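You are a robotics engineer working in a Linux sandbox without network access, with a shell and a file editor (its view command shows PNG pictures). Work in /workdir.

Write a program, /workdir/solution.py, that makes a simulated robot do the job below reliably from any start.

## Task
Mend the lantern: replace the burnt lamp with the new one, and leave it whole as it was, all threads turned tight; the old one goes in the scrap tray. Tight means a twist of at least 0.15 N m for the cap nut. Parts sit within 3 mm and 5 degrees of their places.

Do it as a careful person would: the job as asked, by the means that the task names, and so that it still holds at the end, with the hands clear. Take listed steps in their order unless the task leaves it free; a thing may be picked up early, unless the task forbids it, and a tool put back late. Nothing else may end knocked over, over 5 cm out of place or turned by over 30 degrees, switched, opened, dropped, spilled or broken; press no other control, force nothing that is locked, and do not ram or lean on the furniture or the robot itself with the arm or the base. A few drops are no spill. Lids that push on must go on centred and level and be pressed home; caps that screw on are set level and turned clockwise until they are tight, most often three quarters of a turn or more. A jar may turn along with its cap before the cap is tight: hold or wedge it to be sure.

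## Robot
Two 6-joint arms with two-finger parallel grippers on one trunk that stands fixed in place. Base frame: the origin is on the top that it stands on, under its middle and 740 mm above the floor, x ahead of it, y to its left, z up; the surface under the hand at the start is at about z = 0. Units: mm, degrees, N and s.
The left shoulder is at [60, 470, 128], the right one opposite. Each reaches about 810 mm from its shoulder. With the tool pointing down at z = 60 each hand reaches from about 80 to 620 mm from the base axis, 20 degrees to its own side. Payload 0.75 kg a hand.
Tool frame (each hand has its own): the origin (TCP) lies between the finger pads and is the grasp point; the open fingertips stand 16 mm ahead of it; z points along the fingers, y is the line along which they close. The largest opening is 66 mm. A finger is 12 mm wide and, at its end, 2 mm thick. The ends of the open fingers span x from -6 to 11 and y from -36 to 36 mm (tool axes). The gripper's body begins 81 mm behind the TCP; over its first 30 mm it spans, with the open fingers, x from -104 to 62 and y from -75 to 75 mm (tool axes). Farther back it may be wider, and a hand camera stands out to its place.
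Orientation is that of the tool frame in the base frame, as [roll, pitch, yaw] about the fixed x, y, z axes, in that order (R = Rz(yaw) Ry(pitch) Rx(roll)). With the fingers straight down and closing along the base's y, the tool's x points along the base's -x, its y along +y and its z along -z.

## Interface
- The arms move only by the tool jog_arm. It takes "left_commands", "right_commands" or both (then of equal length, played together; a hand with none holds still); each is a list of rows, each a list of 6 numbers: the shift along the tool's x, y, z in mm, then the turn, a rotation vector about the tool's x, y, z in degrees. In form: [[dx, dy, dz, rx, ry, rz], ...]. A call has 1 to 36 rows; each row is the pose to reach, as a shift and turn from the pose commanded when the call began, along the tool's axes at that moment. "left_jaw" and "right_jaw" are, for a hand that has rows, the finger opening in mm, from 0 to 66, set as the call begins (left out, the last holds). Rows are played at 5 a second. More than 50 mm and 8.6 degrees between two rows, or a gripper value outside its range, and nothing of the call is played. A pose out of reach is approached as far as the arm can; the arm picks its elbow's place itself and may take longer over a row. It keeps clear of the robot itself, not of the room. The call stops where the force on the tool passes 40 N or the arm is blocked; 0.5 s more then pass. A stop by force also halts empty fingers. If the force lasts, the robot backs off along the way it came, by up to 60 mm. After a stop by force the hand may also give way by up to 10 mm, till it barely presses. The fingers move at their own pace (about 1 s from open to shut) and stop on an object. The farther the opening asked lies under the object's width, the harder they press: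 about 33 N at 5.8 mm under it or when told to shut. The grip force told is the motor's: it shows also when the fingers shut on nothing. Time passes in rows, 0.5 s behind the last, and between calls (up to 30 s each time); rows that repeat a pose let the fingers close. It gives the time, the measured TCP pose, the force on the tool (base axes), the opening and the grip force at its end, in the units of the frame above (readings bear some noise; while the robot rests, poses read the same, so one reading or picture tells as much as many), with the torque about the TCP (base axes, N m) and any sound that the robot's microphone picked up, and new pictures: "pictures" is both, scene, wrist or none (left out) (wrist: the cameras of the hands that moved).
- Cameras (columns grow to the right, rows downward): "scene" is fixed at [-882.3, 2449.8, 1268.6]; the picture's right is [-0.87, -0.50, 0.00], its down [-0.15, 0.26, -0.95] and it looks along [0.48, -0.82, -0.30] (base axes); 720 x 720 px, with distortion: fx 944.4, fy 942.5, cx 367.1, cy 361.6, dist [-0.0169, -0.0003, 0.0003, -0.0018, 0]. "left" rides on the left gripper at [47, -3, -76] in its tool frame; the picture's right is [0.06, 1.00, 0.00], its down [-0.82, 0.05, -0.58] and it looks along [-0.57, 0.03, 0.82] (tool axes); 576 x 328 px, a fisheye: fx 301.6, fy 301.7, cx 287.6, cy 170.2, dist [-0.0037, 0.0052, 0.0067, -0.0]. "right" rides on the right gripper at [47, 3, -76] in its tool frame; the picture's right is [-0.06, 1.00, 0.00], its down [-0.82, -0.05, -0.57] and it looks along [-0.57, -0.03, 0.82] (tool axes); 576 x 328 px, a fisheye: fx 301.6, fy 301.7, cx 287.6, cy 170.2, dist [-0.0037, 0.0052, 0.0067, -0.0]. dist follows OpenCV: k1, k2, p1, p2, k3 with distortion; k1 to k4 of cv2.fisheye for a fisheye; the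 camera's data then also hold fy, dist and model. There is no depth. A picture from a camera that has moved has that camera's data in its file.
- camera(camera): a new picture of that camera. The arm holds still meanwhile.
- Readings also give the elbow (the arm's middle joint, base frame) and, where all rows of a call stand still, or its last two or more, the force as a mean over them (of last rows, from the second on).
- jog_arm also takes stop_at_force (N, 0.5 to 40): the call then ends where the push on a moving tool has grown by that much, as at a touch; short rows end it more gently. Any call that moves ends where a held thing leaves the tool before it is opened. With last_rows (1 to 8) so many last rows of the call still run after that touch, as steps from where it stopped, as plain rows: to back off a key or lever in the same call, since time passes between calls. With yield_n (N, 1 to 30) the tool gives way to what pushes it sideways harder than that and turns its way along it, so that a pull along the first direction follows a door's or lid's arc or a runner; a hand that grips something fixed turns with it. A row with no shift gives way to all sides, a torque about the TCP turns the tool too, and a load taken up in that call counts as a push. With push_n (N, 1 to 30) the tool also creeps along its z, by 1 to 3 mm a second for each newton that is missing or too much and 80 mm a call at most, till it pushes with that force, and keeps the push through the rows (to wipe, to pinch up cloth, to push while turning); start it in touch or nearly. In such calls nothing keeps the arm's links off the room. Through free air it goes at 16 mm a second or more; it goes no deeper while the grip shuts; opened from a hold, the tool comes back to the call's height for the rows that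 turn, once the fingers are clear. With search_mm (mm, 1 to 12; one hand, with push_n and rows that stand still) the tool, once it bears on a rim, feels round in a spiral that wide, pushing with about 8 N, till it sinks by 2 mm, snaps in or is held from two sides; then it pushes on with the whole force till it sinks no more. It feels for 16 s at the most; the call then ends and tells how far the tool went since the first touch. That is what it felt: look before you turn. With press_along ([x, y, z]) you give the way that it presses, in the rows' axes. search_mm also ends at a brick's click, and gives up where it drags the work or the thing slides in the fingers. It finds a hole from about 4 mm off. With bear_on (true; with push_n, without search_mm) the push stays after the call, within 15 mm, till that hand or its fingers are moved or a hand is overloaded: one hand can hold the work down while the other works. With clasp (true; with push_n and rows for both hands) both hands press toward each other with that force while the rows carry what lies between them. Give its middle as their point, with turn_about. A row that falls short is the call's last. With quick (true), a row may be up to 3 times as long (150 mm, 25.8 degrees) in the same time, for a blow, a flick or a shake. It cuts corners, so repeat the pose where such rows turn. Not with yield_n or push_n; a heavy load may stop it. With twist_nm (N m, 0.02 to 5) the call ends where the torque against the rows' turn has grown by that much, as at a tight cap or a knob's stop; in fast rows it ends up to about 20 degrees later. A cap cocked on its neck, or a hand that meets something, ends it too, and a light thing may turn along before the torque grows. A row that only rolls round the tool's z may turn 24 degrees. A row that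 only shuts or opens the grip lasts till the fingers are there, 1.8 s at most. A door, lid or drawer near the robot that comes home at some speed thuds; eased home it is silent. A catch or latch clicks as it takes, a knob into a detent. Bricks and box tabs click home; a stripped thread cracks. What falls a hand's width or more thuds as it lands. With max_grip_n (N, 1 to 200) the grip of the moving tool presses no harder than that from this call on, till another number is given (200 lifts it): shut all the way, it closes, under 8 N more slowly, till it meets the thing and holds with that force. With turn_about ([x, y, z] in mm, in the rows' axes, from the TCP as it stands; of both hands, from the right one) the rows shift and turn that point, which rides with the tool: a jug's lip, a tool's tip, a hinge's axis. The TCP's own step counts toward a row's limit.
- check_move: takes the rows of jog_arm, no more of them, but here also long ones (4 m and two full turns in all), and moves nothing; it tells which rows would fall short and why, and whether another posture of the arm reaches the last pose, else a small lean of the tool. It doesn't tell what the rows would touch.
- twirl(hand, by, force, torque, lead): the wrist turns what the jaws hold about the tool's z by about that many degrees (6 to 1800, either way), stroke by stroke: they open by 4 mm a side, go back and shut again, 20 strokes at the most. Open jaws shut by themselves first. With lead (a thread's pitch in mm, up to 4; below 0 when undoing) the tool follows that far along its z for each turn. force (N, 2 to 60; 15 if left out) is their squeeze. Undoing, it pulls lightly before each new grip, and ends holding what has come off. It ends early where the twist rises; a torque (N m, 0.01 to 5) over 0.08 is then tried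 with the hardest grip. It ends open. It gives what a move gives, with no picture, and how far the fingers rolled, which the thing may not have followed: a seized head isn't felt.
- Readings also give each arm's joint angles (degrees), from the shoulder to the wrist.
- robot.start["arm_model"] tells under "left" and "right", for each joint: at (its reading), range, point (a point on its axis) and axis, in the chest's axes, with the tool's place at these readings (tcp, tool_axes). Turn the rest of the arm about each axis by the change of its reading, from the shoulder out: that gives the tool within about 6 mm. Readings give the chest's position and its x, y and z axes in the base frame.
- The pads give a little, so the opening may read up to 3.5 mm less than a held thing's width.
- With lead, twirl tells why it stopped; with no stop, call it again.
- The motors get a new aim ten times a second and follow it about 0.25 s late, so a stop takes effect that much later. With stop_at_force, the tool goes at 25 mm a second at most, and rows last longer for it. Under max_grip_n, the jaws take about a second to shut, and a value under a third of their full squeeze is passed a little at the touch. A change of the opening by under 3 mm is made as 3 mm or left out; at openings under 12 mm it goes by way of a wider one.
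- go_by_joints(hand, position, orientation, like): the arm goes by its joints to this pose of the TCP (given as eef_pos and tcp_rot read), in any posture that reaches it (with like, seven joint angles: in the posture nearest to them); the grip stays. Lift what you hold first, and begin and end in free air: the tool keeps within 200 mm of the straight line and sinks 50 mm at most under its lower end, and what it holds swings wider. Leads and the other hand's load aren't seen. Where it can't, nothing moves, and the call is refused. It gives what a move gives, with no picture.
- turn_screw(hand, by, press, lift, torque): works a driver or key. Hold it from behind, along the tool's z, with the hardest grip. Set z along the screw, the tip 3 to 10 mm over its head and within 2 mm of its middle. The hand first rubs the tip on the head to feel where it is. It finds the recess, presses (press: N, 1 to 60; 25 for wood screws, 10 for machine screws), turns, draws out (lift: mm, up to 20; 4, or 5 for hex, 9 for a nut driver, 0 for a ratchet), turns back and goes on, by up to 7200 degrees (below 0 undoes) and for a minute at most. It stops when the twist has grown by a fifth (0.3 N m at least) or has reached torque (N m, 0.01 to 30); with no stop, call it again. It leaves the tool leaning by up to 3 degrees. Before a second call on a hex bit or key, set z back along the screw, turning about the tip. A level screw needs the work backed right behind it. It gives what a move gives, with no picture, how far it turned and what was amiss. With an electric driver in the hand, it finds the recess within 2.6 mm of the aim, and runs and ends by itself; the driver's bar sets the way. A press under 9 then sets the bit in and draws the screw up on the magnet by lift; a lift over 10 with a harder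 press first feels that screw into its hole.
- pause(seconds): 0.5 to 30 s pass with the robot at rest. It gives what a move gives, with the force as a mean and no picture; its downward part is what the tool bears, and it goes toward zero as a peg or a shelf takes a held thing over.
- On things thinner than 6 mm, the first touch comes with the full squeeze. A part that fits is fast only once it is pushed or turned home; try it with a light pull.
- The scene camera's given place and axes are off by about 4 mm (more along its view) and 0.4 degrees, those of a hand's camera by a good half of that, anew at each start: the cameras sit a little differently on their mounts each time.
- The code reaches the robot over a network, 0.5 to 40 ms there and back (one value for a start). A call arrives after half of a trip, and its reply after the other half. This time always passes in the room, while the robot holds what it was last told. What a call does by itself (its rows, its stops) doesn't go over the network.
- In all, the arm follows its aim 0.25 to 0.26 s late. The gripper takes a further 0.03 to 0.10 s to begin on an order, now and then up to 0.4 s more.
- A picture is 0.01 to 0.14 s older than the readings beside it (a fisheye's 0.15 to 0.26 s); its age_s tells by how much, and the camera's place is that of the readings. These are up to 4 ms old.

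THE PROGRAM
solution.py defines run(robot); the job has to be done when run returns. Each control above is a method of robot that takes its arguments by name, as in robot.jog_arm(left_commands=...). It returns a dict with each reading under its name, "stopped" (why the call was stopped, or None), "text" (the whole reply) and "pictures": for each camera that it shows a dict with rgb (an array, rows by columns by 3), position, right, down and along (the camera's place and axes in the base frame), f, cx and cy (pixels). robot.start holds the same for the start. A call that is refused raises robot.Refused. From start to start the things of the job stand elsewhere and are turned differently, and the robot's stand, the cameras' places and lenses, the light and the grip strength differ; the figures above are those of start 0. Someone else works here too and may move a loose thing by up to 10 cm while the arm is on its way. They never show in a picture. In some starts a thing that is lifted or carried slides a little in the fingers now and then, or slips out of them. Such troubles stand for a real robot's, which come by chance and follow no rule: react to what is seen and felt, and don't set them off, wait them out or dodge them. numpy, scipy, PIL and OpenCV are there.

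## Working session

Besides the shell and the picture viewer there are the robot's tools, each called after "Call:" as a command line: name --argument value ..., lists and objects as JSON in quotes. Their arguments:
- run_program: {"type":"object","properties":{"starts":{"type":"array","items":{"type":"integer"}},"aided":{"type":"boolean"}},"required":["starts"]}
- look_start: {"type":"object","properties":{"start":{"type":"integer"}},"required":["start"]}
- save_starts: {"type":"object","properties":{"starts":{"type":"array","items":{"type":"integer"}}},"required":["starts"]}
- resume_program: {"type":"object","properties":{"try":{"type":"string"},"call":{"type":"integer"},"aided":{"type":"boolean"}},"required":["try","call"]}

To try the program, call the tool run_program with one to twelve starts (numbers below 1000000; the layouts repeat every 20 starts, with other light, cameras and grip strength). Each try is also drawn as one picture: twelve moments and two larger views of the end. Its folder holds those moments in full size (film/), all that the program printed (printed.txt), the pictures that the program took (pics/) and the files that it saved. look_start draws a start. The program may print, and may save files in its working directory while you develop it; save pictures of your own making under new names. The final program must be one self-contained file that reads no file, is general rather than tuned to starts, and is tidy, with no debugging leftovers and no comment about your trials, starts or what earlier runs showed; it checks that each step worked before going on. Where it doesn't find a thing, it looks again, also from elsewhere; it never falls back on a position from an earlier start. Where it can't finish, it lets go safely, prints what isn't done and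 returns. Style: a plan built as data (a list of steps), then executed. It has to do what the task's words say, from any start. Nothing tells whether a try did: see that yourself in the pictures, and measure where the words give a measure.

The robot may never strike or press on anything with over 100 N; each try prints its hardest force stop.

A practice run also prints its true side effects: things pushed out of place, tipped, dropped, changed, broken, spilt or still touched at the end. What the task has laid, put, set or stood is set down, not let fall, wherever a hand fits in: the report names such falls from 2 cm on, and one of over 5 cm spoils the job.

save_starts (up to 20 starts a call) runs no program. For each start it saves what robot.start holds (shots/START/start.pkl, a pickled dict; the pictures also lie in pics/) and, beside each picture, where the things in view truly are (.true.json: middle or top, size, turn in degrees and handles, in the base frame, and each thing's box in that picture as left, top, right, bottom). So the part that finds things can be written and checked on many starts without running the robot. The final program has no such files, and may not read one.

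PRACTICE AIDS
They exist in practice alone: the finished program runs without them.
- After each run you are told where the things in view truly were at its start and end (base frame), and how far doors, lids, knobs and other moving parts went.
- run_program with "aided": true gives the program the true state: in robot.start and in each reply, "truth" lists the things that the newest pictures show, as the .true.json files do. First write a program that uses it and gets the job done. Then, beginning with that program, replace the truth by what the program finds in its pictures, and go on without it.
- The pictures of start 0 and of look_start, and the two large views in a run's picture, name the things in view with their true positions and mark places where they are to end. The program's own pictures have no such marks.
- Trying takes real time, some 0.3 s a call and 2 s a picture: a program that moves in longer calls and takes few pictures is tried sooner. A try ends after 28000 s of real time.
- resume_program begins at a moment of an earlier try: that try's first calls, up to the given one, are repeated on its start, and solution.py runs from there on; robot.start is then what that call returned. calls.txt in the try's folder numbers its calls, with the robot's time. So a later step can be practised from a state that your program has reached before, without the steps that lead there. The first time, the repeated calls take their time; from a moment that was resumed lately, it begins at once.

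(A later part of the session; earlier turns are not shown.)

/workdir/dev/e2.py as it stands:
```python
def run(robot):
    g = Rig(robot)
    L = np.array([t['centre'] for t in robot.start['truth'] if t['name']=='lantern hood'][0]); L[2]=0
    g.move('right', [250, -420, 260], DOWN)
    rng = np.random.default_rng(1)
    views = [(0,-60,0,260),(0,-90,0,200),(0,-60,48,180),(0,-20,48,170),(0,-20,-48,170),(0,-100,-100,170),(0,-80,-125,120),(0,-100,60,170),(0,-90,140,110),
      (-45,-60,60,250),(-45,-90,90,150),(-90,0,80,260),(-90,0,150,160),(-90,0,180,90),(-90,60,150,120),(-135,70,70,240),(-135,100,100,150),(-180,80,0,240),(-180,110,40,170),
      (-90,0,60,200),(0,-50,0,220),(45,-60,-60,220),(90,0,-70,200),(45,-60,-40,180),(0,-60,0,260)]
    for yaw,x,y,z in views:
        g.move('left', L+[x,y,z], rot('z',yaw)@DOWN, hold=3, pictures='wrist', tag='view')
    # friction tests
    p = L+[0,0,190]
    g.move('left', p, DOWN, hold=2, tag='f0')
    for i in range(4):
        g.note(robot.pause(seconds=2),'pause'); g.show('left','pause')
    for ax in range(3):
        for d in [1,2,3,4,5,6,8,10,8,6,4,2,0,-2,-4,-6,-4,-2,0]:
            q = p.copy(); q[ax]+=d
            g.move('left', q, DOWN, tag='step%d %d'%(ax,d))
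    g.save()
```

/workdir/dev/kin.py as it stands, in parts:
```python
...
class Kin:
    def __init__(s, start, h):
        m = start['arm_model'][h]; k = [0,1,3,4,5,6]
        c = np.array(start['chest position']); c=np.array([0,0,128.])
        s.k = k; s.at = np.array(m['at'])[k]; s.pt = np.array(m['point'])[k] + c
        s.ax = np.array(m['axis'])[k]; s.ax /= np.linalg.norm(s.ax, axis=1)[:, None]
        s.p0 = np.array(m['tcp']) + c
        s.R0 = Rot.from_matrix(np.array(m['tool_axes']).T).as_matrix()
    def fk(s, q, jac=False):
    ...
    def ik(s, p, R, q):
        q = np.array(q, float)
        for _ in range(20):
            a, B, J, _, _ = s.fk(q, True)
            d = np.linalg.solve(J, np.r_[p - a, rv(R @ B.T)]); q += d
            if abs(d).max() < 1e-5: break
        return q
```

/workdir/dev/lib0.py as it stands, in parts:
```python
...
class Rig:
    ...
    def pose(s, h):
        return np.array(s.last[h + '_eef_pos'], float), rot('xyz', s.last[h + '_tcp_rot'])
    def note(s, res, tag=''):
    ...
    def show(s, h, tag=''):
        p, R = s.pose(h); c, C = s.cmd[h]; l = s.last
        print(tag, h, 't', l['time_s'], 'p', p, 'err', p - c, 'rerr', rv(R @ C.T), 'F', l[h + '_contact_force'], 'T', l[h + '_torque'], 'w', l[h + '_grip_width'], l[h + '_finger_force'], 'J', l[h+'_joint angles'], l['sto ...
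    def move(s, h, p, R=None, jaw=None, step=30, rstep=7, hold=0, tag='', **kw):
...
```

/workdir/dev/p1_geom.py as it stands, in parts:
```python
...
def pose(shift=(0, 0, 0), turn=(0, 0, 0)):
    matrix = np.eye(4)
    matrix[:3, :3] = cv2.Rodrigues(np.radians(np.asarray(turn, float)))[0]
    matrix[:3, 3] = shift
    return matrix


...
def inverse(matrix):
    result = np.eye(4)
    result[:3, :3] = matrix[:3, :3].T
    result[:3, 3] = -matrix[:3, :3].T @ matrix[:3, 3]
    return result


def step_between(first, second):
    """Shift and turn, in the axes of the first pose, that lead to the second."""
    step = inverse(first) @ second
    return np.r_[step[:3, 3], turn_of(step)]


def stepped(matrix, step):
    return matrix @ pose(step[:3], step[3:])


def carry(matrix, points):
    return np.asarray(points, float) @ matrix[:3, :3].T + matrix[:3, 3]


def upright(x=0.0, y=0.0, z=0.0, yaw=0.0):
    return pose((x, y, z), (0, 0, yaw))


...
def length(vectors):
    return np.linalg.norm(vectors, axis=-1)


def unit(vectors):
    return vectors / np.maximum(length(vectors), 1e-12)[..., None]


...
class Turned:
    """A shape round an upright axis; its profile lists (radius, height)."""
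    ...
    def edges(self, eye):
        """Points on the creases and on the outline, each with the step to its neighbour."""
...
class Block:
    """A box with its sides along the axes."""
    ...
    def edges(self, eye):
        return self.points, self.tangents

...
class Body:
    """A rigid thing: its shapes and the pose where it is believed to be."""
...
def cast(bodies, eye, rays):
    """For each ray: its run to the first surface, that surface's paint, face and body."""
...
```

View /workdir/tmp/a.png

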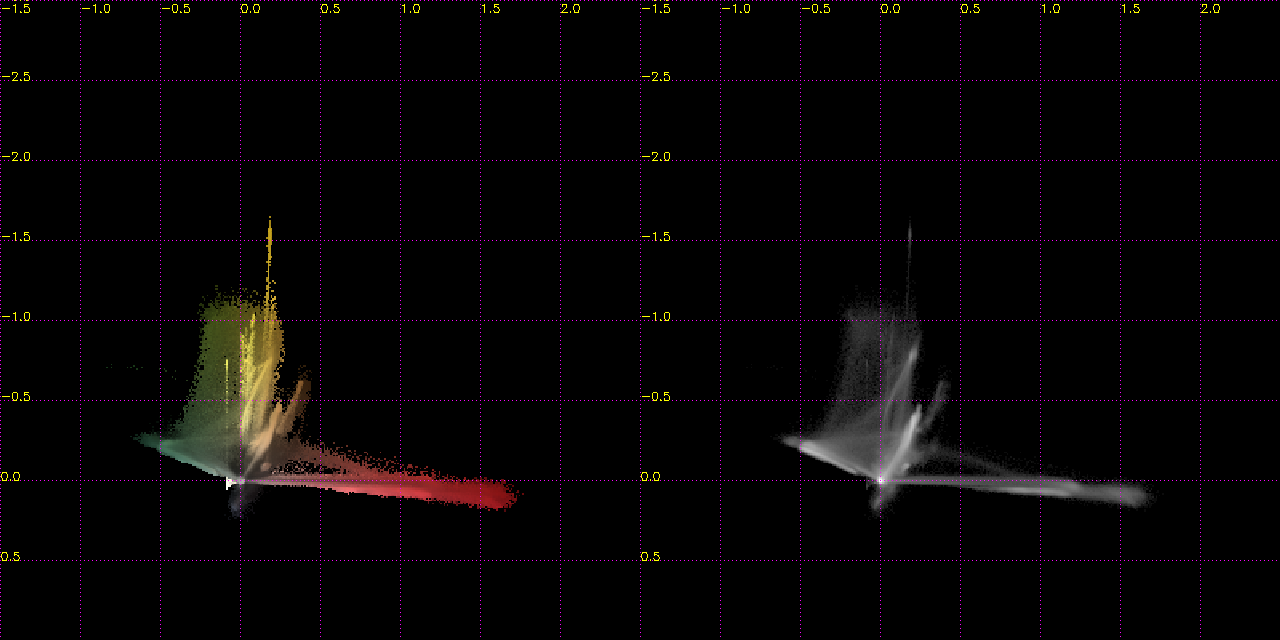

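```bash
cd /workdir; cat > dev/p2_view.py <<'EOF'

# ---------------------------------------------------------------- pictures

GREY, WOOD, GREEN, BRASS, RED, WHITE, STEEL, DARK = range(8)
FINGER = np.array([(-6, 0, 16), (6, 0, 16), (6, 3, 16), (-6, 3, 16), (-27, 0, -60), (-27, 30, -60),
                   (22, 0, -45), (22, 30, -45), (22, 0, -75), (22, 45, -75)], float)


def ramp(value, zero, one):
    return np.clip((value - zero) / (one - zero), 0, 1)


def sample(image, pixels):
    pixels = pixels.astype(np.float32)
    return cv2.remap(image, pixels[..., 0], pixels[..., 1], cv2.INTER_LINEAR)


class View:
    """A picture of a hand's camera, with the pose that it is believed to be taken from."""

    def __init__(self, picture, place):
        self.place = place
        self.focal = np.array([picture["f"], picture["fy"]])
        self.middle = np.array([picture["cx"], picture["cy"]])
        self.lens = np.r_[np.asarray(picture["dist"], float)[::-1], 1.0]
        self.rgb = picture["rgb"].astype(np.float32)
        self.free = np.zeros(self.rgb.shape[:2], np.float32)
        self.free[3:-3, 3:-3] = 1
        self.paints = self.sort_colours()

    def sort_colours(self):
        """How well each pixel suits each paint; the last layer suits anything."""
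        smooth = cv2.GaussianBlur(self.rgb, (0, 0), 0.8)
        logs, bright = np.log(smooth + 6), smooth.mean(2)
        red, blue = logs[..., 0] - logs[..., 1], logs[..., 2] - logs[..., 1]
        plain = (np.hypot(red, blue) < 0.2) & (bright > 80) & (bright < 240)
        if plain.sum() > 2000:
            red, blue = red - np.median(red[plain]), blue - np.median(blue[plain])
        neutral = ramp(np.hypot(red, blue), 0.24, 0.12)
        layers = {
            GREY: neutral * ramp(bright, 45, 75),
            WOOD: ramp(red, 0.03, 0.1) * ramp(blue, -0.12, -0.22) * ramp(red, 0.7, 0.5),
            GREEN: ramp(red, -0.08, -0.22) * ramp(blue, -0.62, -0.42),
            BRASS: ramp(blue + np.maximum(1.6 * red, -0.3 * red), -0.25, -0.45),
            RED: ramp(red + 0.5 * blue, 0.3, 0.55),
            WHITE: ramp(np.hypot(red, blue + 0.05), 0.4, 0.2) * ramp(bright, 70, 110),
            STEEL: ramp(np.hypot(red, blue), 0.45, 0.25),
            DARK: ramp(np.hypot(red, blue), 0.4, 0.25) * ramp(bright, 100, 70),
        }
        return np.stack([layers[paint] for paint in sorted(layers)] + [np.ones_like(bright)])

    def lens_pixels(self, points):
        radius = np.maximum(length(points[..., :2]), 1e-9)
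        angle = np.arctan2(radius, points[..., 2])
        bent = angle * np.polyval(self.lens, np.minimum(angle, 1.3) ** 2)
        return points[..., :2] * (bent / radius)[..., None] * self.focal + self.middle

    def pixels(self, points):
        return self.lens_pixels(carry(inverse(self.place), points))

    def rays(self, pixels):
        flat = (np.asarray(pixels, float) - self.middle) / self.focal
        angle = bent = length(flat)
        for _ in range(5):
            angle = bent / np.polyval(self.lens, angle ** 2)
        local = np.concatenate([unit(flat) * np.sin(angle)[..., None], np.cos(angle)[..., None]], -1)
        return local @ self.place[:3, :3].T

    def on_level(self, pixels, height):
        """Where the rays of these pixels meet a level plane."""
        rays, eye = self.rays(pixels), self.place[:3, 3]
        return eye + rays * (height - eye[2]) / np.minimum(rays[..., 2:], -1e-3)

    def shows(self, pixels):
        return sample(self.free, np.atleast_2d(pixels)[None])[0] > 0.99

    def hide_fingers(self, mount, opening, margin):
        """Leave out the pixels that the fingers cover."""
        hidden = np.zeros(self.free.shape, np.uint8)
        shares = np.linspace(0, 1, 9)[:, None, None]
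        for side in (-1, 1):
            corners = carry(inverse(mount), (FINGER + (0, opening / 2, 0)) * (1, side, 1))
            for facet in corners[ConvexHull(corners).simplices]:
                rim = (facet * (1 - shares) + np.roll(facet, -1, 0) * shares).transpose(1, 0, 2)
                cv2.fillPoly(hidden, [self.lens_pixels(rim.reshape(-1, 3)).astype(np.int32)], 1)
        self.free *= 1 - cv2.dilate(hidden, np.ones((2 * margin + 1,) * 2, np.uint8))

    def outline(self, body, bodies):
        """The body's edge points that are in sight, with the paint on either side of each."""
        eye = self.place[:3, 3]
        points, tangents = body.edges(eye)
        pixels = self.pixels(carry(body.place, points))
        along = (self.pixels(carry(body.place, points + 0.01 * tangents)) - pixels) * 100
        keep = self.shows(pixels) & (length(along) > 0.3)
        points, pixels, along = points[keep], pixels[keep], along[keep]
        normals = unit(along)[:, ::-1] * (1, -1)
        beside = pixels + np.array([-0.3, 0.3, -2.2, 2.2])[:, None, None] * normals
        run, paint, face, _ = (v.reshape(4, -1) for v in cast(bodies, eye, self.rays(beside).reshape(-1, 3)))
        distance = length(carry(body.place, points) - eye)
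        own = (np.abs(run[:2] - distance).min(0) < 3.0) & (face[0] != face[1])
        alone = np.where(paint[0] != paint[1], (paint[:2] == paint[2:]).all(0), (face[:2] == face[2:]).all(0))
        keep = own & alone
        return points[keep], normals[keep], paint[:2, keep], np.minimum(length(along[keep]) / 4, 1)

    def match(self, points, normals, paints, reach):
        """For each point, the pixel on its normal where the picture has a suitable edge."""
        pixels = self.pixels(points)
        steps = np.arange(-reach - 3.0, reach + 3.1, 0.5)
        line = pixels[:, None] + steps[:, None] * normals[:, None]
        aside = normals[:, None, ::-1] * (1, -1)
        colours = sum(sample(self.rgb, line + k * aside) for k in (-1.5, -0.5, 0.5, 1.5)) / 4
        slope = length(colours[:, 8:-4] + colours[:, 7:-5] - colours[:, 5:-7] - colours[:, 4:-8]) / 3
        columns = np.clip(np.rint(line[..., 0]).astype(int), 0, self.free.shape[1] - 1)
        rows = np.clip(np.rint(line[..., 1]).astype(int), 0, self.free.shape[0] - 1)
        before, after = (self.paints[side[:, None], rows, columns] * self.free[rows, columns] for side in paints)
        suits = np.maximum(before[:, 1:-11], before[:, 3:-9]) * np.maximum(after[:, 11:-1], after[:, 9:-3])
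        steps = steps[6:-6]
        peaks = np.zeros(slope.shape, bool)
        peaks[:, 1:-1] = (slope[:, 1:-1] >= slope[:, :-2]) & (slope[:, 1:-1] > slope[:, 2:])
        quality = peaks * suits * ramp(slope, 3, 12)
        best = (quality * np.sqrt(slope) * np.exp(-0.5 * (steps / reach) ** 2)).argmax(1)
        best, index = np.clip(best, 1, len(steps) - 2), np.arange(len(pixels))
        left, peak, right = (slope[index, best + k] for k in (-1, 0, 1))
        shift = steps[best] + 0.25 * np.clip((right - left) / np.maximum(2 * peak - left - right, 1e-6), -1, 1)
        return pixels + shift[:, None] * normals, quality[index, best]

    def misfit(self, body, points, normals, found):
        """Pixel errors, and their slopes against a step of the camera and one of the body."""
        relative = inverse(self.place) @ body.place
        seen = carry(relative, points)
        pixels = self.lens_pixels(seen)
        slope = ((self.lens_pixels(seen + 0.01 * np.eye(3)[:, None]) - pixels) * normals).sum(2).T * 100
        own = slope @ relative[:3, :3]
        return (((found - pixels) * normals).sum(1), -np.c_[slope, np.radians(np.cross(seen, slope))],
                np.c_[own, np.radians(np.cross(points, own))])

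EOF
cat > dev/ba.py <<'EOF'
# offline tools: geometry bundle adjustment
import pickle, sys, json
exec(open('/workdir/dev/p1_geom.py').read()); exec(open('/workdir/dev/p2_view.py').read())
np.set_printoptions(precision=2, suppress=True, linewidth=200)
def tcp_of(r,h='left'):
    T=np.eye(4); T[:3,:3]=Rotation.from_euler('xyz',r[h+'_tcp_rot'],degrees=True).as_matrix(); T[:3,3]=r[h+'_eef_pos']; return T
def cam_of(p):
    T=np.eye(4); T[:3,:3]=Rotation.from_matrix(np.c_[p['right'],p['down'],p['along']]).as_matrix(); T[:3,3]=p['position']; return T
def mkview(r,h='left',margin=8):
    p=r['pictures'][h]; v=View(p,cam_of(p)); v.nom=v.place.copy(); v.r=r; v.tcp=tcp_of(r,h)
    v.paints=v.paints.astype(np.float16)
    v.hide_fingers(inverse(v.tcp)@v.nom,r[h+'_grip_width'],margin); return v
def fit(view,bodies,use,priors,reaches=(30,30,20,12,6,3)):
    # priors: {obj:(mean,sigma6)}
    objs=list(priors); n=6*len(objs)
    for reach in reaches:
        O=[(b,)+view.outline(b,bodies) for b in use]; O=[o for o in O if len(o[1])]
        for it in range(2):
            M=[view.match(carry(b.place,p),nm,pa,reach) for b,p,nm,pa,w in O]
            for it2 in range(3):
                H=np.zeros((n,n)); g=np.zeros(n); st={}
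                for (b,p,nm,pa,w),(f,q) in zip(O,M):
                    e,Jc,Jb=view.misfit(b,p,nm,f); J=np.zeros((len(e),n))
                    for k,o in enumerate(objs):
                        if o is view: J[:,6*k:6*k+6]=Jc
                        if o is b: J[:,6*k:6*k+6]=Jb
                    s=max(0.5,reach/5); ww=w*q*np.where(pa[0]==pa[1],0.5*(reach<=6),1)/(1+(e/s)**2)/(2*s)**2
                    H+=J.T@(J*ww[:,None]); g+=J.T@(ww*e); d=pa[0]!=pa[1]
                    st[b.name]=(round(float((w*q*(abs(e)<1.2))[d].sum()/max(w[d].sum(),1e-6)),2),int(w[d].sum()))
                for k,o in enumerate(objs):
                    m,sg=priors[o]; W=1/np.array(sg,float)**2; H[6*k:6*k+6,6*k:6*k+6]+=np.diag(W); g[6*k:6*k+6]+=W*step_between(o.place,m)
                d=np.linalg.solve(H,g)
                for k,o in enumerate(objs): o.place=stepped(o.place,d[6*k:6*k+6])
    view.H=H
    return st
def draw(view,bodies,sc=1.5,crop=None,text=''):
    im=view.rgb[:,:,::-1].astype(np.uint8).copy(); im=cv2.resize(im,None,fx=sc,fy=sc,interpolation=cv2.INTER_CUBIC)
    cs,_=cv2.findContours(cv2.resize(view.free,None,fx=sc,fy=sc).astype(np.uint8),cv2.RETR_LIST,cv2.CHAIN_APPROX_NONE); cv2.drawContours(im,cs,-1,(255,128,0),1)
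    for b in bodies:
        p,nm,pa,w=view.outline(b,bodies)
        if not len(p): continue
        for u,a in zip(view.pixels(carry(b.place,p)),pa.T):
            cv2.circle(im,tuple((((u+.5)*sc-.5)*16).astype(int).tolist()),12,(255,0,255) if a[0]!=a[1] else (0,255,255),-1,cv2.LINE_AA,4)
    if crop is not None:
        u=(view.pixels(np.array(crop[0],float))*sc); im=cv2.getRectSubPix(im,crop[1],(float(int(u[0]))+.5,float(int(u[1]))+.5))
    im=im[::-1,::-1].copy(); cv2.putText(im,text,(4,14),0,.5,(0,255,255)); return im
def sheet(ims,cols,out='tmp/a.png'):
    ims=list(ims)
    while len(ims)%cols: ims.append(ims[0]*0)
    cv2.imwrite(out,np.vstack([np.hstack(ims[i:i+cols]) for i in range(0,len(ims),cols)]))
def adjust(views,make,P,keys,iters=3,reach=3,sig=3.0):
    # make(P,view)->bodies ; views carry own pose; Schur complement on the cameras
    P0=dict(P)
    for it in range(iters):
        n=len(keys); A=np.zeros((n,n)); a=np.zeros(n); keep=[]; E=[]; cache={}
        for v in views:
            kind=getattr(v,'kind',0)
            if kind not in cache: cache[kind]=(make(P,v),[make({**P,k:P[k]+1e-3},v) for k in keys])
            B,Bk=cache[kind]; eye=v.place[:3,3]; JJ=[];ee=[];WW=[]
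            for i,b in enumerate(B):
                p,nm,pa,w=v.outline(b,B)
                if not len(p): continue
                f,q=v.match(carry(b.place,p),nm,pa,reach); e,Jc,Jb=v.misfit(b,p,nm,f)
                allp=b.edges(eye)[0]; d={x.tobytes():j for j,x in enumerate(allp)}; idx=[d[x.tobytes()] for x in p]
                gw=Jb[:,:3]@b.place[:3,:3].T; pw=carry(b.place,p)
                Jp=np.array([((carry(bk[i].place,bk[i].edges(eye)[0][idx])-pw)*gw).sum(1)*1e3 for bk in Bk]).T
                JJ.append(np.c_[Jc,Jp]); ee.append(e); WW.append(w*q*np.where(pa[0]==pa[1],.5,1)/(1+(e/max(.5,reach/5))**2))
            if not JJ: continue
            J=np.vstack(JJ); e=np.concatenate(ee); W=np.concatenate(WW); H=J.T@(J*W[:,None]); g=J.T@(W*e); E.append(e[W>0.01])
            Hi=np.linalg.inv(H[:6,:6]+np.eye(6)*.01); A+=H[6:,6:]-H[6:,:6]@Hi@H[:6,6:]; a+=g[6:]-H[6:,:6]@Hi@g[:6]; keep.append((v,Hi,H[:6,6:],g[:6]))
        A+=np.eye(n)/sig**2; d=np.linalg.solve(A,a)
        for k,x in zip(keys,d): P[k]+=float(x)
        for v,Hi,Hc,g in keep: v.place=stepped(v.place,Hi@(g-Hc@d))
    s=np.sqrt(np.diag(np.linalg.inv(A)))
    print('median err',np.median(abs(np.concatenate(E))).round(3),' '.join('%s=%.2f(%.2f)'%(k,P[k],x) for k,x in zip(keys,s)))
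EOF
cat > dev/g1.py <<'EOF'
exec(open('/workdir/dev/ba.py').read())
P=dict(mx0=-103,mx1=223,my=428,ji=61,jo=69,jz=22,jl=39,jm=12,hw=17,hz=26,bw=60,bz=30,rr=65,rr2=60,rz=12,hr2=65,hz2=115,hr3=30,kr=12,kz0=126,kz1=146,nr=11,nz0=123,nr0=7,nz1=137,lr=11,lz=82,fx=190,fy=-395,hx=-55,hy=-125,bx=0,by=0,hz1=101,hr1=71)
def board(P):
    S=[Block(WOOD,(-300,300),(-700,700),(-10,13.9),1e4),Block(GREY,(P['mx0'],P['mx1']),(-P['my'],P['my']),(13.9,14),10)]
    S[0].points=S[0].points[:0]; S[0].tangents=S[0].tangents[:0]
    z=(14,P['jz'])
    for s in (-1,1):
        S+=[Block(WOOD,(s*P['ji'],s*P['jo']),(-P['jm'],P['jm']),z),Block(WOOD,(-P['jm'],P['jm']),(s*P['ji'],s*P['jo']),z)]
        for t in (-1,1):
            S+=[Block(WOOD,(s*P['ji'],s*P['jo']),(t*P['jl'],t*P['jo']),z),Block(WOOD,(t*P['jl'],t*P['jo']),(s*P['ji'],s*P['jo']),z)]
    for x,y in ((P['hx'],P['hy']),(P['fx'],P['fy'])):
        S.append(Block(WOOD,(x-P['hw'],x+P['hw']),(y-P['hw'],y+P['hw']),(14,P['hz'])))
    return S
def make(P,v):
    T=v.L
    ring=lambda z:Turned(GREEN,[(0,z),(P['rr'],z),(P['rr2'],z+P['rz']),(27,z+P['rz']),(27,z+28)],soft=(3,4))
    nut=lambda y:Turned(BRASS,[(P['nr0'],115),(P['nr0'],P['nz0']),(P['nr'],P['nz0']),(P['nr'],P['nz1']-1),(P['nr']-1,P['nz1']),(0,P['nz1'])],(0,y))
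    return [Body('board',board(P),T),
      Body('base',[Block(GREEN,(-P['bw'],P['bw']),(-P['bw'],P['bw']),(14,P['bz'])),Turned(GREEN,[(56,30),(56,45)],soft=(0,1))],T@upright(P['bx'],P['by'])),
      Body('top',[ring(45),ring(73),Turned(GREEN,[(0,P['hz1']),(P['hr1'],P['hz1']),(P['hr2'],P['hz2']),(P['hr3'],P['hz2']),(P['kr'],P['kz0']),(P['kr'],P['kz1']),(0,151)])],T@upright(P['bx'],P['by'])),
      Body('nuts',[nut(48),nut(-48)],T@upright(P['bx'],P['by'])),
      Body('lamp',[Turned(WHITE,[(P['lr'],30),(P['lr'],P['lz']),(0,P['lz'])],(-55,-125),soft=(0,))],T)]
if __name__=='__main__':
    import time
    out={}
    for s,y in ((3,60),(4,110),(2,110)):
        L=pickle.load(open(f'runs/003_start{s}/log.pkl','rb')); ims=[]
        for i,(tag,cmd,r) in enumerate([l for l in L if l[0]=='view']):
            v=mkview(r); v.L=upright(290,y); B=make(P,v); t=time.time()
            st=fit(v,B,B,{v:(v.nom,[8,8,8,4,4,4])}); out[s,i]=v.place
            if s==3: print(i,st,step_between(v.nom,v.place),round(time.time()-t,1))
            if s==3 and i in (0,5,10,17): ims.append(draw(v,B))
        if s==3: sheet(ims,2)
    pickle.dump(out,open('tmp/poses1.pkl','wb'))
EOF
python3 dev/g1.py
```

```text
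0 {'board': (0.55, 191), 'base': (0.85, 35), 'top': (0.89, 81), 'nuts': (0.75, 39), 'lamp': (0.62, 11)} [ 0.45  0.94  4.81 -4.1   2.67  2.42] 0.5
1 {'board': (0.53, 302), 'base': (0.56, 37), 'top': (0.92, 63), 'nuts': (0.61, 60), 'lamp': (0.49, 12)} [ 0.8  -0.5   7.27 -4.84  2.07  3.22] 0.5
2 {'board': (0.47, 238), 'base': (0.49, 35), 'top': (0.48, 76), 'nuts': (0.48, 44), 'lamp': (0.09, 13)} [ 1.7   1.61  6.36 -3.97  1.92  3.98] 0.4
3 {'board': (0.27, 84), 'base': (0.0, 1), 'top': (0.85, 85), 'nuts': (0.54, 60), 'lamp': (1.0, 3)} [ 1.07  0.03  5.52 -4.33  2.32  3.57] 0.3
4 {'board': (0.03, 61), 'base': (1.0, 1), 'top': (0.68, 90), 'nuts': (0.62, 68), 'lamp': (0.91, 7)} [-0.11 -2.25  5.54 -4.91  2.52  3.02] 0.4
5 {'board': (0.53, 346), 'base': (0.51, 30), 'top': (0.55, 38), 'nuts': (0.28, 38), 'lamp': (1.0, 16)} [-1.69  0.17  9.5  -4.33  2.61  1.98] 0.4
6 {'board': (0.62, 302), 'base': (0.48, 42), 'top': (0.8, 36), 'lamp': (0.49, 23)} [-1.28 -0.53  8.05 -4.28  2.58  2.43] 0.3
7 {'board': (0.59, 319), 'base': (0.51, 35), 'top': (0.47, 44), 'nuts': (0.7, 39), 'lamp': (0.0, 10)} [ 2.39  1.47  8.88 -4.44  1.65  4.07] 0.4
8 {'board': (0.63, 237), 'base': (0.05, 11), 'top': (0.0, 0)} [ 3.22  3.67  8.27 -3.17  1.52  4.89] 0.2
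9 {'board': (0.58, 268), 'base': (0.82, 19), 'top': (0.49, 68), 'nuts': (0.91, 48)} [4.71 1.12 3.97 0.05 3.96 3.49] 0.5
10 {'board': (0.72, 141), 'base': (0.6, 22), 'top': (0.37, 41), 'nuts': (0.79, 51)} [ 7.48  1.1   3.65 -0.13  2.9   4.97] 0.4
11 {'board': (0.71, 284), 'base': (0.57, 26), 'top': (0.46, 59), 'nuts': (0.68, 47), 'lamp': (0.76, 7)} [ 5.34  0.82 -1.34  4.32  2.01  1.96] 0.5
12 {'board': (0.62, 146), 'base': (0.4, 36), 'top': (0.92, 44), 'nuts': (0.61, 38)} [ 6.44 -3.05 -3.32  3.87  0.71  2.89] 0.5
13 {'board': (0.68, 147), 'base': (0.35, 40), 'top': (0.83, 8)} [ 5.31 -2.27 -2.81  4.03 -0.15  3.4 ] 0.2
14 {'board': (0.53, 132), 'base': (0.19, 15), 'top': (0.85, 12), 'nuts': (0.97, 5)} [ 7.3  -1.38 -1.83  4.29 -0.55  2.55] 0.3
15 {'board': (0.73, 226), 'base': (0.44, 50), 'top': (0.47, 66), 'nuts': (0.46, 47), 'lamp': (0.97, 7)} [ 5.09 -2.71 -3.06  4.45 -2.03 -0.88] 0.6
16 {'board': (0.7, 172), 'base': (0.22, 28), 'top': (0.8, 33), 'nuts': (0.72, 28)} [ 5.17 -3.53 -2.73  4.18 -3.15 -0.07] 0.5
17 {'board': (0.63, 134), 'base': (0.42, 31), 'top': (0.94, 58), 'nuts': (0.47, 43)} [ -2.27 -13.89  11.72  -0.45  -4.92  -4.9 ] 0.4
18 {'board': (0.44, 93), 'base': (0.34, 21), 'top': (0.76, 54), 'nuts': (0.57, 38)} [  3.96  -2.59 -13.16   2.43  -3.28  -1.05] 0.4
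19 {'board': (0.56, 177), 'base': (0.4, 31), 'top': (0.72, 75), 'nuts': (0.39, 71), 'lamp': (0.48, 8)} [ 4.52  0.29 -3.38  4.    2.04  2.74] 0.5
20 {'board': (0.43, 132), 'base': (0.73, 9), 'top': (0.97, 81), 'nuts': (0.72, 38), 'lamp': (1.0, 12)} [ 0.06 -1.97  6.16 -4.85  2.63  2.75] 0.4
21 {'board': (0.63, 250), 'base': (0.8, 38), 'top': (0.42, 72), 'nuts': (0.84, 58)} [-4.83 -1.13  5.92 -5.36 -0.05  0.01] 0.5
22 {'board': (0.79, 256), 'base': (0.88, 34), 'top': (0.37, 78), 'nuts': (0.84, 65)} [-5.4  -4.31  4.04 -4.19 -2.29 -2.11] 0.5
23 {'board': (0.61, 215), 'base': (1.0, 19), 'top': (0.94, 90), 'nuts': (0.53, 58)} [-4.4  -0.65  6.67 -5.48 -0.57  0.81] 0.4
24 {'board': (0.55, 207), 'base': (0.82, 37), 'top': (0.81, 80), 'nuts': (0.55, 39), 'lamp': (0.49, 11)} [ 0.56  0.91  4.76 -4.12  2.61  2.47] 0.5
```

View /workdir/tmp/a.png

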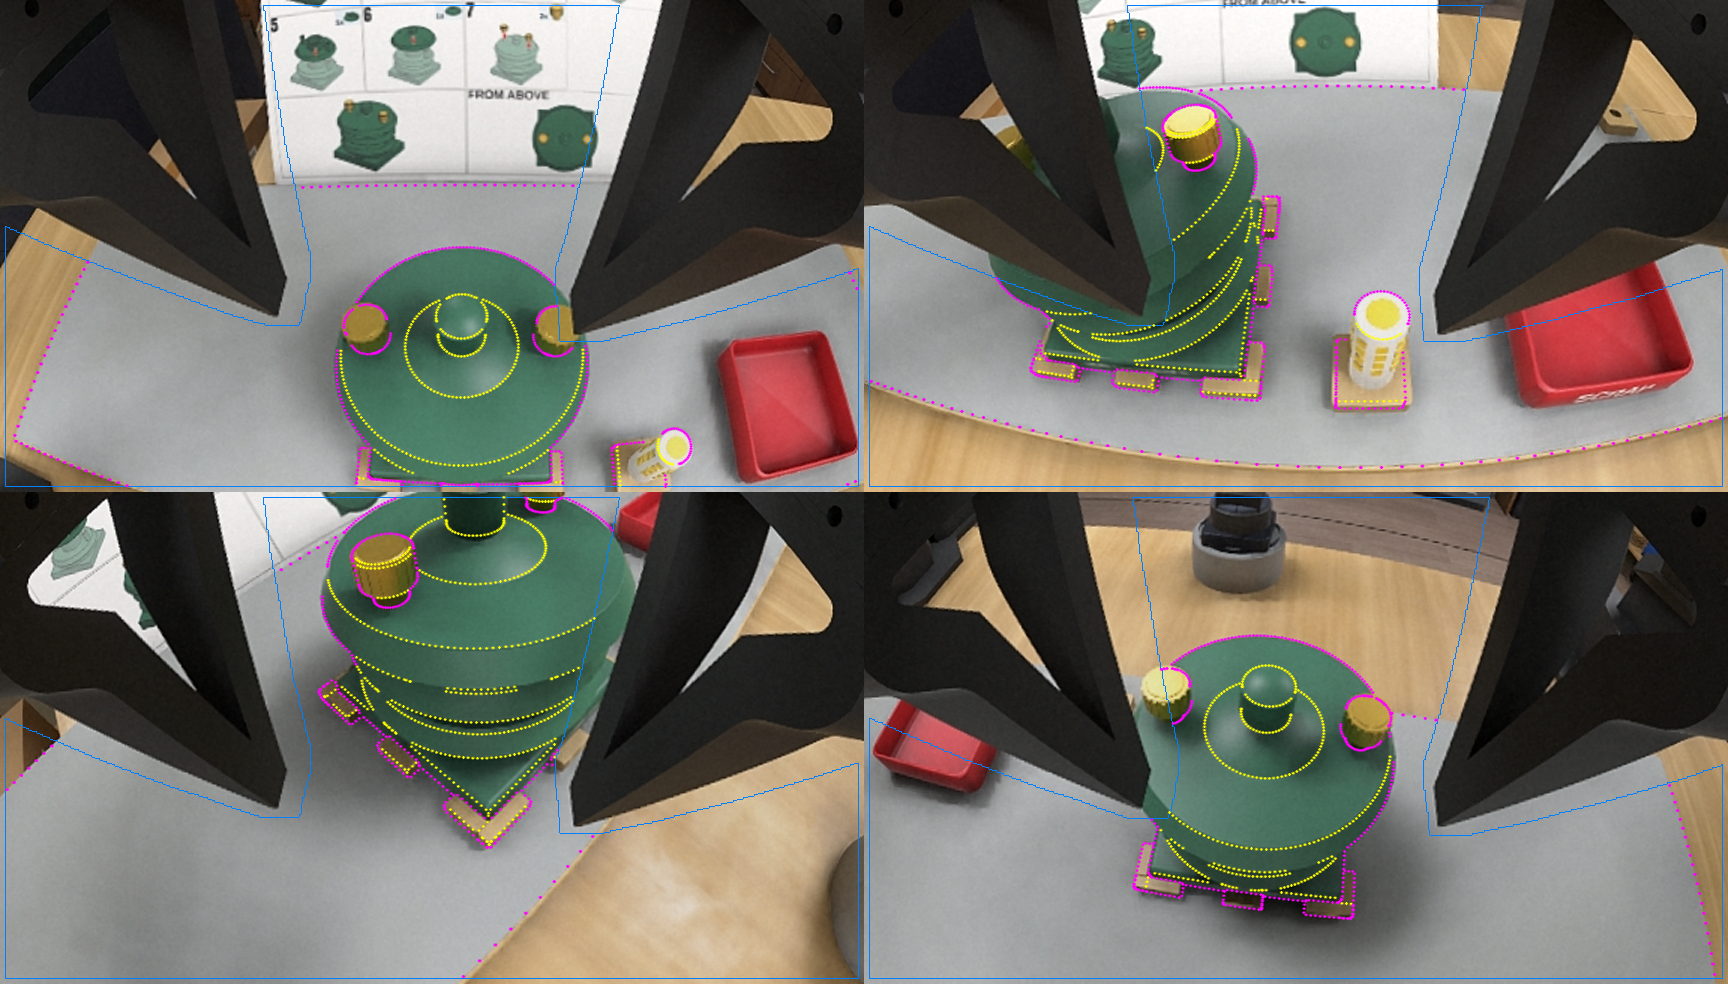

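```bash
cd /workdir; sed -i 's/np.array(\[-0.3, 0.3, -2.2, 2.2\])/np.array([-0.05, 0.05, -2.2, 2.2])/' dev/p2_view.py
cat > dev/g2.py <<'EOF'
__name__='x'
exec(open('/workdir/dev/g1.py').read())
poses=pickle.load(open('tmp/poses1.pkl','rb')); V=[]
for s,y in ((3,60),(4,110),(2,110)):
    L=pickle.load(open(f'runs/003_start{s}/log.pkl','rb'))
    for i,(tag,cmd,r) in enumerate([l for l in L if l[0]=='view']):
        v=mkview(r); v.L=upright(290,y); v.place=poses[s,i]; v.key=(s,i); V.append(v)
keys=[k for k in P if k not in('bx','by','hx','hy','fx','fy')]
adjust(V,make,P,keys,3,5)
for v in V:
    B=make(P,v); fit(v,B,B,{v:(v.nom,[8,8,8,4,4,4])},(20,12,6,3))
adjust(V,make,P,keys,5,3)
pickle.dump(({v.key:v.place for v in V},P),open('tmp/poses2.pkl','wb'))
out={}
for v in V:
    B=make(P,v); st=fit(v,B,B,{v:(v.nom,[80,80,80,40,40,40])},(3,))
    out[v.key]=(v.place,v.H,{k:x for k,x in v.r.items() if k!='pictures'},v.nom,st)
pickle.dump(out,open('tmp/cal.pkl','wb'))
EOF
time python3 dev/g2.py
cat > dev/g3.py <<'EOF'
import sys; sys.path.insert(0,'/workdir/dev')
exec(open('/workdir/dev/ba.py').read())
from kin import Kin
from scipy.optimize import least_squares
C=pickle.load(open('tmp/cal.pkl','rb'))
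def T4(p,R): T=np.eye(4); T[:3,:3]=R; T[:3,3]=p; return T
for s in (3,4,2):
    K=Kin(pickle.load(open(f'shots/{s}/start.pkl','rb')),'left'); D=[]
    for i in range(25):
        place,H,r,nom,st=C[s,i]; T=tcp_of(r); q=K.ik(T[:3,3],T[:3,:3],np.array(r['left_joint angles'])[K.k]); D.append((q,place,inverse(T)@nom,H))
    def res(x,w=True):
        o=[]
        for q,place,M,H in D:
            e=step_between(T4(*K.fk(q+x[:6]))@pose(x[6:9],x[9:12])@M,place)
            o.append(e/np.array([1,1,1,.25,.25,.25]) if w else e)
        return np.r_[np.concatenate(o),x[6:9]/3,x[9:12]/.3] if w else np.array(o)
    x=least_squares(res,np.zeros(12),loss='soft_l1').x; print(s,x); E=res(x,False); print(' rms',np.sqrt((E**2).mean(0)))
    if s==3:
      for (q,place,M,H),e in zip(D,E):
        T=place@inverse(pose(x[6:9],x[9:12])@M); print(q.round(0),K.ik(T[:3,3],T[:3,:3],q)-q, np.sqrt(np.diag(np.linalg.inv(H)))[[0,1,3,4]])
EOF
python3 dev/g3.py | tr -s ' '
```

```text
median err 0.342 mx0=-104.02(0.06) mx1=222.70(0.22) my=427.12(0.44) ji=60.79(0.06) jo=68.26(0.04) jz=22.18(0.11) jl=38.92(0.08) jm=11.58(0.09) hw=19.73(0.06) hz=25.13(0.23) bw=58.94(0.05) bz=30.82(0.14) rr=64.37(0.06) rr2=57.44(0.33) rz=13.35(0.39) hr2=63.63(0.04) hz2=114.25(0.10) hr3=29.80(0.05) kr=12.76(0.05) kz0=127.21(0.22) kz1=145.34(0.15) nr=11.09(0.03) nz0=123.58(0.14) nr0=6.70(0.09) nz1=137.35(0.12) lr=11.28(0.05) lz=80.43(0.18) hz1=102.21(0.12) hr1=70.80(0.04)
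median err 0.239 mx0=-104.42(0.07) mx1=222.68(0.23) my=427.70(0.45) ji=60.79(0.07) jo=68.29(0.05) jz=22.26(0.12) jl=39.01(0.09) jm=11.64(0.09) hw=19.75(0.06) hz=25.54(0.24) bw=58.90(0.05) bz=31.58(0.16) rr=64.34(0.06) rr2=57.17(0.33) rz=13.43(0.38) hr2=63.63(0.04) hz2=114.49(0.11) hr3=29.83(0.05) kr=12.87(0.06) kz0=128.08(0.25) kz1=145.72(0.16) nr=11.05(0.03) nz0=123.77(0.15) nr0=6.57(0.10) nz1=137.67(0.13) lr=11.28(0.06) lz=80.68(0.20) hz1=102.45(0.13) hr1=70.81(0.04)
3 [ 0.57 1.66 -0.6 -4.62 1.5 -0.53 -1.12 -0.35 -6.6 -0.02 -0.25 0. ]
 rms [1.13 2.14 3.85 0.49 0.54 0.35]
[ 68. 18. 59. -0. 103. 67.] [ 0.59 1.59 -0.54 -4.65 1.55 -0.59] [0.28 0.57 0.13 0.05]
[71. 16. 76. -0. 90. 71.] [ 0.52 1.65 -0.52 -4.7 1.46 -0.69] [0.26 0.33 0.09 0.06]
[65. 9. 88. -0. 83. 65.] [ 0.51 1.84 -0.69 -4.56 1.47 -0.71] [0.19 0.28 0.09 0.05]
[60. 12. 86. -0. 83. 60.] [ 0.76 1.8 -0.76 -4.8 1.46 -0.43] [0.24 0.4 0.18 0.1 ]
[65. 31. 57. -0. 93. 65.] [ 0.74 1.96 -1.45 -4.69 2.06 -0.5 ] [0.32 0.32 0.12 0.12]
[76. 37. 46. -0. 97. 76.] [ 0.59 2.1 -1.65 -4.72 2.21 -0.54] [0.45 0.48 0.12 0.11]
[74. 46. 39. -0. 95. 74.] [ 0.6 2.34 -2.33 -4.65 2.58 -0.54] [0.32 0.32 0.09 0.09]
[70. 4. 97. -0. 80. 70.] [ 0.39 1.68 -0.29 -4.71 1.15 -0.84] [0.24 0.49 0.13 0.06]
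[ 63. -5. 120. -0. 66. 63.] [ 0.52 1.67 -0.14 -4.65 0.84 -0.39] [0.81 0.6 0.16 0.14]
[64. 6. 79. -0. 95. 19.] [ 0.56 1.07 0.41 -4.63 0.92 -0.39] [0.35 0.34 0.07 0.07]
[ 66. 1. 105. -0. 75. 21.] [ 0.36 1.61 -0.12 -4.72 1.04 -0.82] [0.55 0.35 0.1 0.15]
[ 55. 9. 73. -0. 98. -35.] [ 0.47 1.44 -0.27 -4.59 1.46 -0.71] [0.42 0.33 0.06 0.07]
[ 48. -0. 104. -0. 77. -41.] [ 0.61 1.75 -0.33 -4.64 1.17 -0.36] [0.66 0.59 0.15 0.15]
[ 45. -0. 117. -0. 63. -45.] [ 1.18 2.06 -0.75 -5.3 1.53 0.69] [1.69 1.43 0.37 0.38]
[ 42. 8. 100. -0. 71. -48.] [ 0.67 1.91 -0.85 -4.55 1.67 -0.37] [1.38 1.12 0.27 0.31]
[ 48. 19. 62. 0. 99. -86.] [ 0.44 2.17 -1.46 -4.39 2.11 -0.67] [0.51 0.47 0.1 0.1 ]
[ 43. 19. 79. 0. 82. -92.] [ 0.64 2.07 -1.26 -4.52 1.87 -0.39] [0.55 0.51 0.13 0.12]
[ 53. 41. 24. -0. 115. -127.] [ 0.52 2. 1.83 -4.22 2.12 -0.12] [0.55 0.55 0.13 0.14]
[ 48. 32. 56. -0. 93. -132.] [ 0.58 2.23 -3.7 -4.55 2.27 -0.17] [1.16 0.53 0.13 0.26]
[ 57. 13. 80. -0. 88. -33.] [ 0.5 1.7 -0.71 -4.58 1.76 -0.73] [0.29 0.36 0.1 0.08]
[66. 17. 68. -0. 94. 66.] [ 0.62 1.71 -0.68 -4.63 1.57 -0.52] [0.26 0.46 0.13 0.06]
[ 70. 31. 46. -1. 103. 115.] [ 0.53 2.06 -1.85 -4.56 2.26 -0.57] [0.35 0.26 0.05 0.08]
[ 65. 41. 32. -0. 107. 154.] [ 0.42 3.33 -4.17 -4.36 3.5 -0.43] [0.25 0.2 0.04 0.06]
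[ 69. 26. 63. -0. 91. 115.] [ 0.47 2.03 -1.4 -4.57 1.99 -0.69] [0.25 0.17 0.05 0.07]
[ 68. 19. 60. -0. 102. 68.] [ 0.55 1.67 -0.65 -4.56 1.62 -0.65] [0.28 0.53 0.12 0.05]
4 [ 0.61 0.25 0.05 -1.63 -0.11 0.22 -4.57 -1.84 1.35 -0.08 -0.15 -0. ]
 rms [0.42 1.26 1.09 0.31 0.25 0.12]
2 [-3.06 -0.76 -0.09 6.98 1.8 0.83 2.21 0.95 2.23 -0.08 -0.08 0. ]
 rms [0.84 1.24 1.79 0.13 0.22 0.1 ]
real	1m16.146s
user	1m41.602s
sys	0m0.856s
```

```bash
cd /workdir
cat > dev/g3.py <<'EOF'
import sys; sys.path.insert(0,'/workdir/dev')
exec(open('/workdir/dev/ba.py').read())
from kin import Kin
from scipy.optimize import least_squares
C=pickle.load(open('tmp/cal.pkl','rb'))
def T4(p,R): T=np.eye(4); T[:3,:3]=R; T[:3,3]=p; return T
G={'off':[3]*6,'mount':[3,3,3,.3,.3,.3],'basep':[5]*3,'baser':[1]*2,'flex':[2]*3,'link':[3]*3,'gain':[.02]*6}
def model(K,q,M,X):
    p,R,J,A,Pt=K.fk(q,True)
    pts=[(Pt[1]+Pt[2])/2,(Pt[2]+Pt[4])/2,(Pt[4]+p)/2]; ms=[.8,.9,.9]
    tq=[sum(m*np.cross(c-Pt[j],[0,0,-9.81e-3])@A[j] for m,c in list(zip(ms,pts))[k:]) for k,j in enumerate((1,2,4))]
    d=X['off']+X['gain']*(q-[55,15,80,0,85,0]); d[[1,2,4]]+=X['flex']*np.array(tq)/5
    p,R,J,A,Pt=K.fk(q+d,True)
    p=p+X['link'][0]*unit(Pt[2]-Pt[1])+X['link'][1]*unit(Pt[4]-Pt[2])+X['link'][2]*A[1]
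    S=upright(60,470)
    return S@pose(X['basep'],[*X['baser'],0])@inverse(S)@T4(p,R)@pose(X['mount'][:3],X['mount'][3:])@M
for s in (3,4,2):
    K=Kin(pickle.load(open(f'shots/{s}/start.pkl','rb')),'left'); D=[]
    for i in range(25):
        place,H,r,nom,st=C[s,i]; T=tcp_of(r); q=K.ik(T[:3,3],T[:3,:3],np.array(r['left_joint angles'])[K.k])
        W=np.linalg.cholesky(np.linalg.inv(np.linalg.inv(H)+np.diag([.1,.1,.1,.05,.05,.05])**2)).T
        if not(s==3 and i in(17,18)): D.append((q,place,inverse(T)@nom,W))
    for use in (['off','mount','basep'],['off','mount','flex'],['off','mount','link'],['off','mount','gain'],['off','mount','link','flex'],list(G)):
        sg=np.concatenate([G[k] for k in use])
        def un(x):
            X={k:np.zeros(len(v)) for k,v in G.items()}; i=0
            for k in use: X[k]=x[i:i+len(G[k])]; i+=len(G[k])
            return X
        def res(x):
            X=un(x); return np.r_[np.concatenate([W@step_between(model(K,q,M,X),place) for q,place,M,W in D]),x/sg]
        o=least_squares(res,np.zeros(len(sg)),loss='soft_l1',max_nfev=12,x_scale=sg); X=un(o.x)
        E=np.array([step_between(model(K,q,M,X)@inverse(M),place@inverse(M)) for q,place,M,W in D])
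        print(s,'cost',round(o.cost),'tcp rms',np.sqrt((E**2).mean(0)),*[f'{k}{X[k]*(100 if k=="gain" else 1)}' for k in use])
EOF
python3 dev/g3.py | tr -s ' '
```

```text
3 cost 170 tcp rms [0.68 0.6 0.74 0.15 0.22 0.14] off[ 0.64 0.82 -0.28 -4.71 2.07 -0.54] mount[-0.58 -0.62 -0.62 -0.04 -0.08 0.01] basep[ 2.49 -3.93 1.56]
3 cost 182 tcp rms [0.93 1.04 0.55 0.2 0.17 0.13] off[ 0.5 2.59 -1.48 -4.56 1.9 -0.63] mount[-0.7 -0.79 -5.06 -0.03 -0.37 0.01] flex[-0.61 0.6 -0.35]
3 cost 211 tcp rms [0.68 0.86 0.93 0.15 0.23 0.14] off[ 0.65 1.18 -0.76 -4.67 2.12 -0.53] mount[-1.15 -0.74 -0.78 -0.04 -0.05 0.01] link[1.33 1.56 0.05]
3 cost 276 tcp rms [0.71 1.11 0.62 0.35 0.25 0.18] off[ 0.71 1.4 -1.27 -4.72 2.17 -0.48] mount[-0.98 -0.53 -0.81 -0.05 -0.03 0. ] gain[-0.36 -0.26 0.44 0.01 -0.02 0.06]
3 cost 142 tcp rms [0.75 0.66 0.51 0.15 0.18 0.13] off[ 0.51 1.51 -1.92 -4.55 2.13 -0.64] mount[-0.85 -0.35 1.02 -0.02 -0.37 0.01] link[ 3.65 2.39 -0.48] flex[-0.38 1.86 -0.03]
3 cost 146 tcp rms [0.61 0.52 0.52 0.17 0.26 0.14] off[ 0.68 0.75 -0.34 -4.56 2.07 -0.49] mount[-0.59 -0.33 -0.44 -0.02 -0.06 0. ] basep[ 1.92 -1.87 1.16] baser[ 0.25 -0.03] flex[-0. -0.12 -0. ] link[0.62 0.83 0.19] gain[-0.28 -0.23 0.15 0.01 0.17 -0.05]
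4 cost 62 tcp rms [0.31 0.24 1.4 0.24 0.32 0.11] off[ 0.59 0.02 0.17 -1.66 0. 0.18] mount[-4.42 -1.66 0.71 -0.06 -0.15 -0. ] basep[ 0.49 -1.22 -1.72]
4 cost 69 tcp rms [0.3 0.23 1.37 0.23 0.32 0.11] off[ 0.62 0.44 0.31 -1.64 -0.15 0.22] mount[-4.57 -1.73 1.21 -0.06 -0.18 -0. ] flex[-0.12 -0.33 0.02]
4 cost 101 tcp rms [0.34 0.32 1.43 0.24 0.34 0.11] off[ 0.59 0.24 0.25 -1.73 -0.26 0.23] mount[-4.56 -1.61 0.43 -0.03 -0.11 -0. ] link[-0.23 0.63 -0.32]
4 cost 74 tcp rms [0.37 0.22 1.37 0.24 0.32 0.11] off[ 0.64 0.27 0.14 -1.66 -0.25 0.26] mount[-4.61 -1.72 0.65 -0.03 -0.13 -0. ] gain[-0.32 -0.37 0.08 0.01 0.39 -0.09]
4 cost 84 tcp rms [0.4 0.29 1.4 0.24 0.32 0.11] off[ 0.61 0.46 0.17 -1.68 -0.28 0.21] mount[-4.69 -1.65 0.26 -0.02 -0.11 -0. ] link[-0.27 0.18 -0.34] flex[-0.12 -0. 0. ]
4 cost 82 tcp rms [0.36 0.25 1.45 0.25 0.32 0.11] off[ 0.64 0.03 0.17 -1.73 0.02 0.24] mount[-4.29 -1.71 0.54 -0.05 -0.13 -0. ] basep[ 0.11 -0.88 -1.49] baser[-0.09 0.03] flex[ 0.14 -0.21 0. ] link[-0.45 0.23 0.14] gain[0.07 0.16 0.27 0.01 0.16 0. ]
2 cost 100 tcp rms [0.78 0.63 1.6 0.24 0.13 0.11] off[-2.63 -0.15 -0.7 6.95 1.7 1.23] mount[ 1.82 0.47 0.24 -0.03 -0.02 -0.01] basep[ 0.01 4.34 -0.91]
2 cost 198 tcp rms [0.97 0.95 1.69 0.26 0.14 0.18] off[-2.93 -1.14 0.06 6.88 1.52 1.09] mount[ 2.13 0.71 0.92 -0.05 -0.04 -0.01] flex[ 0.28 0.15 -0.01]
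2 cost 172 tcp rms [1.04 0.87 1.82 0.24 0.15 0.11] off[-2.91 -0.63 0.08 6.97 1.46 0.92] mount[ 1.76 0.72 -0.02 -0.01 0.02 -0.01] link[-0.41 -0.66 0.42]
2 cost 155 tcp rms [0.83 0.74 1.73 0.27 0.16 0.13] off[-2.91 -0.77 0.42 6.92 1.35 0.86] mount[ 1.71 1.03 -0.01 -0. 0.02 -0.01] gain[ 0.66 0.25 -0.31 -0.01 0.11 0.07]
2 cost 198 tcp rms [1.18 1.05 1.66 0.27 0.16 0.11] off[-2.87 -0.98 0.17 6.85 1.35 0.96] mount[ 1.5 0.45 -0.09 0.01 0.02 -0.01] link[-0.12 -0.49 0.28] flex[ 0.24 0.09 -0. ]
2 cost 120 tcp rms [0.76 0.67 1.69 0.32 0.15 0.14] off[-2.36 -0.43 0.14 6.51 1.19 1.44] mount[ 1.29 0.27 -0.12 -0. 0.03 -0.01] basep[-0.06 1.41 0.23] baser[-0.46 0.4 ] flex[ 0.02 0.06 -0. ] link[-0.02 -0.2 0.08] gain[ 0.48 0.13 -0.25 -0. 0.13 0.03]
```

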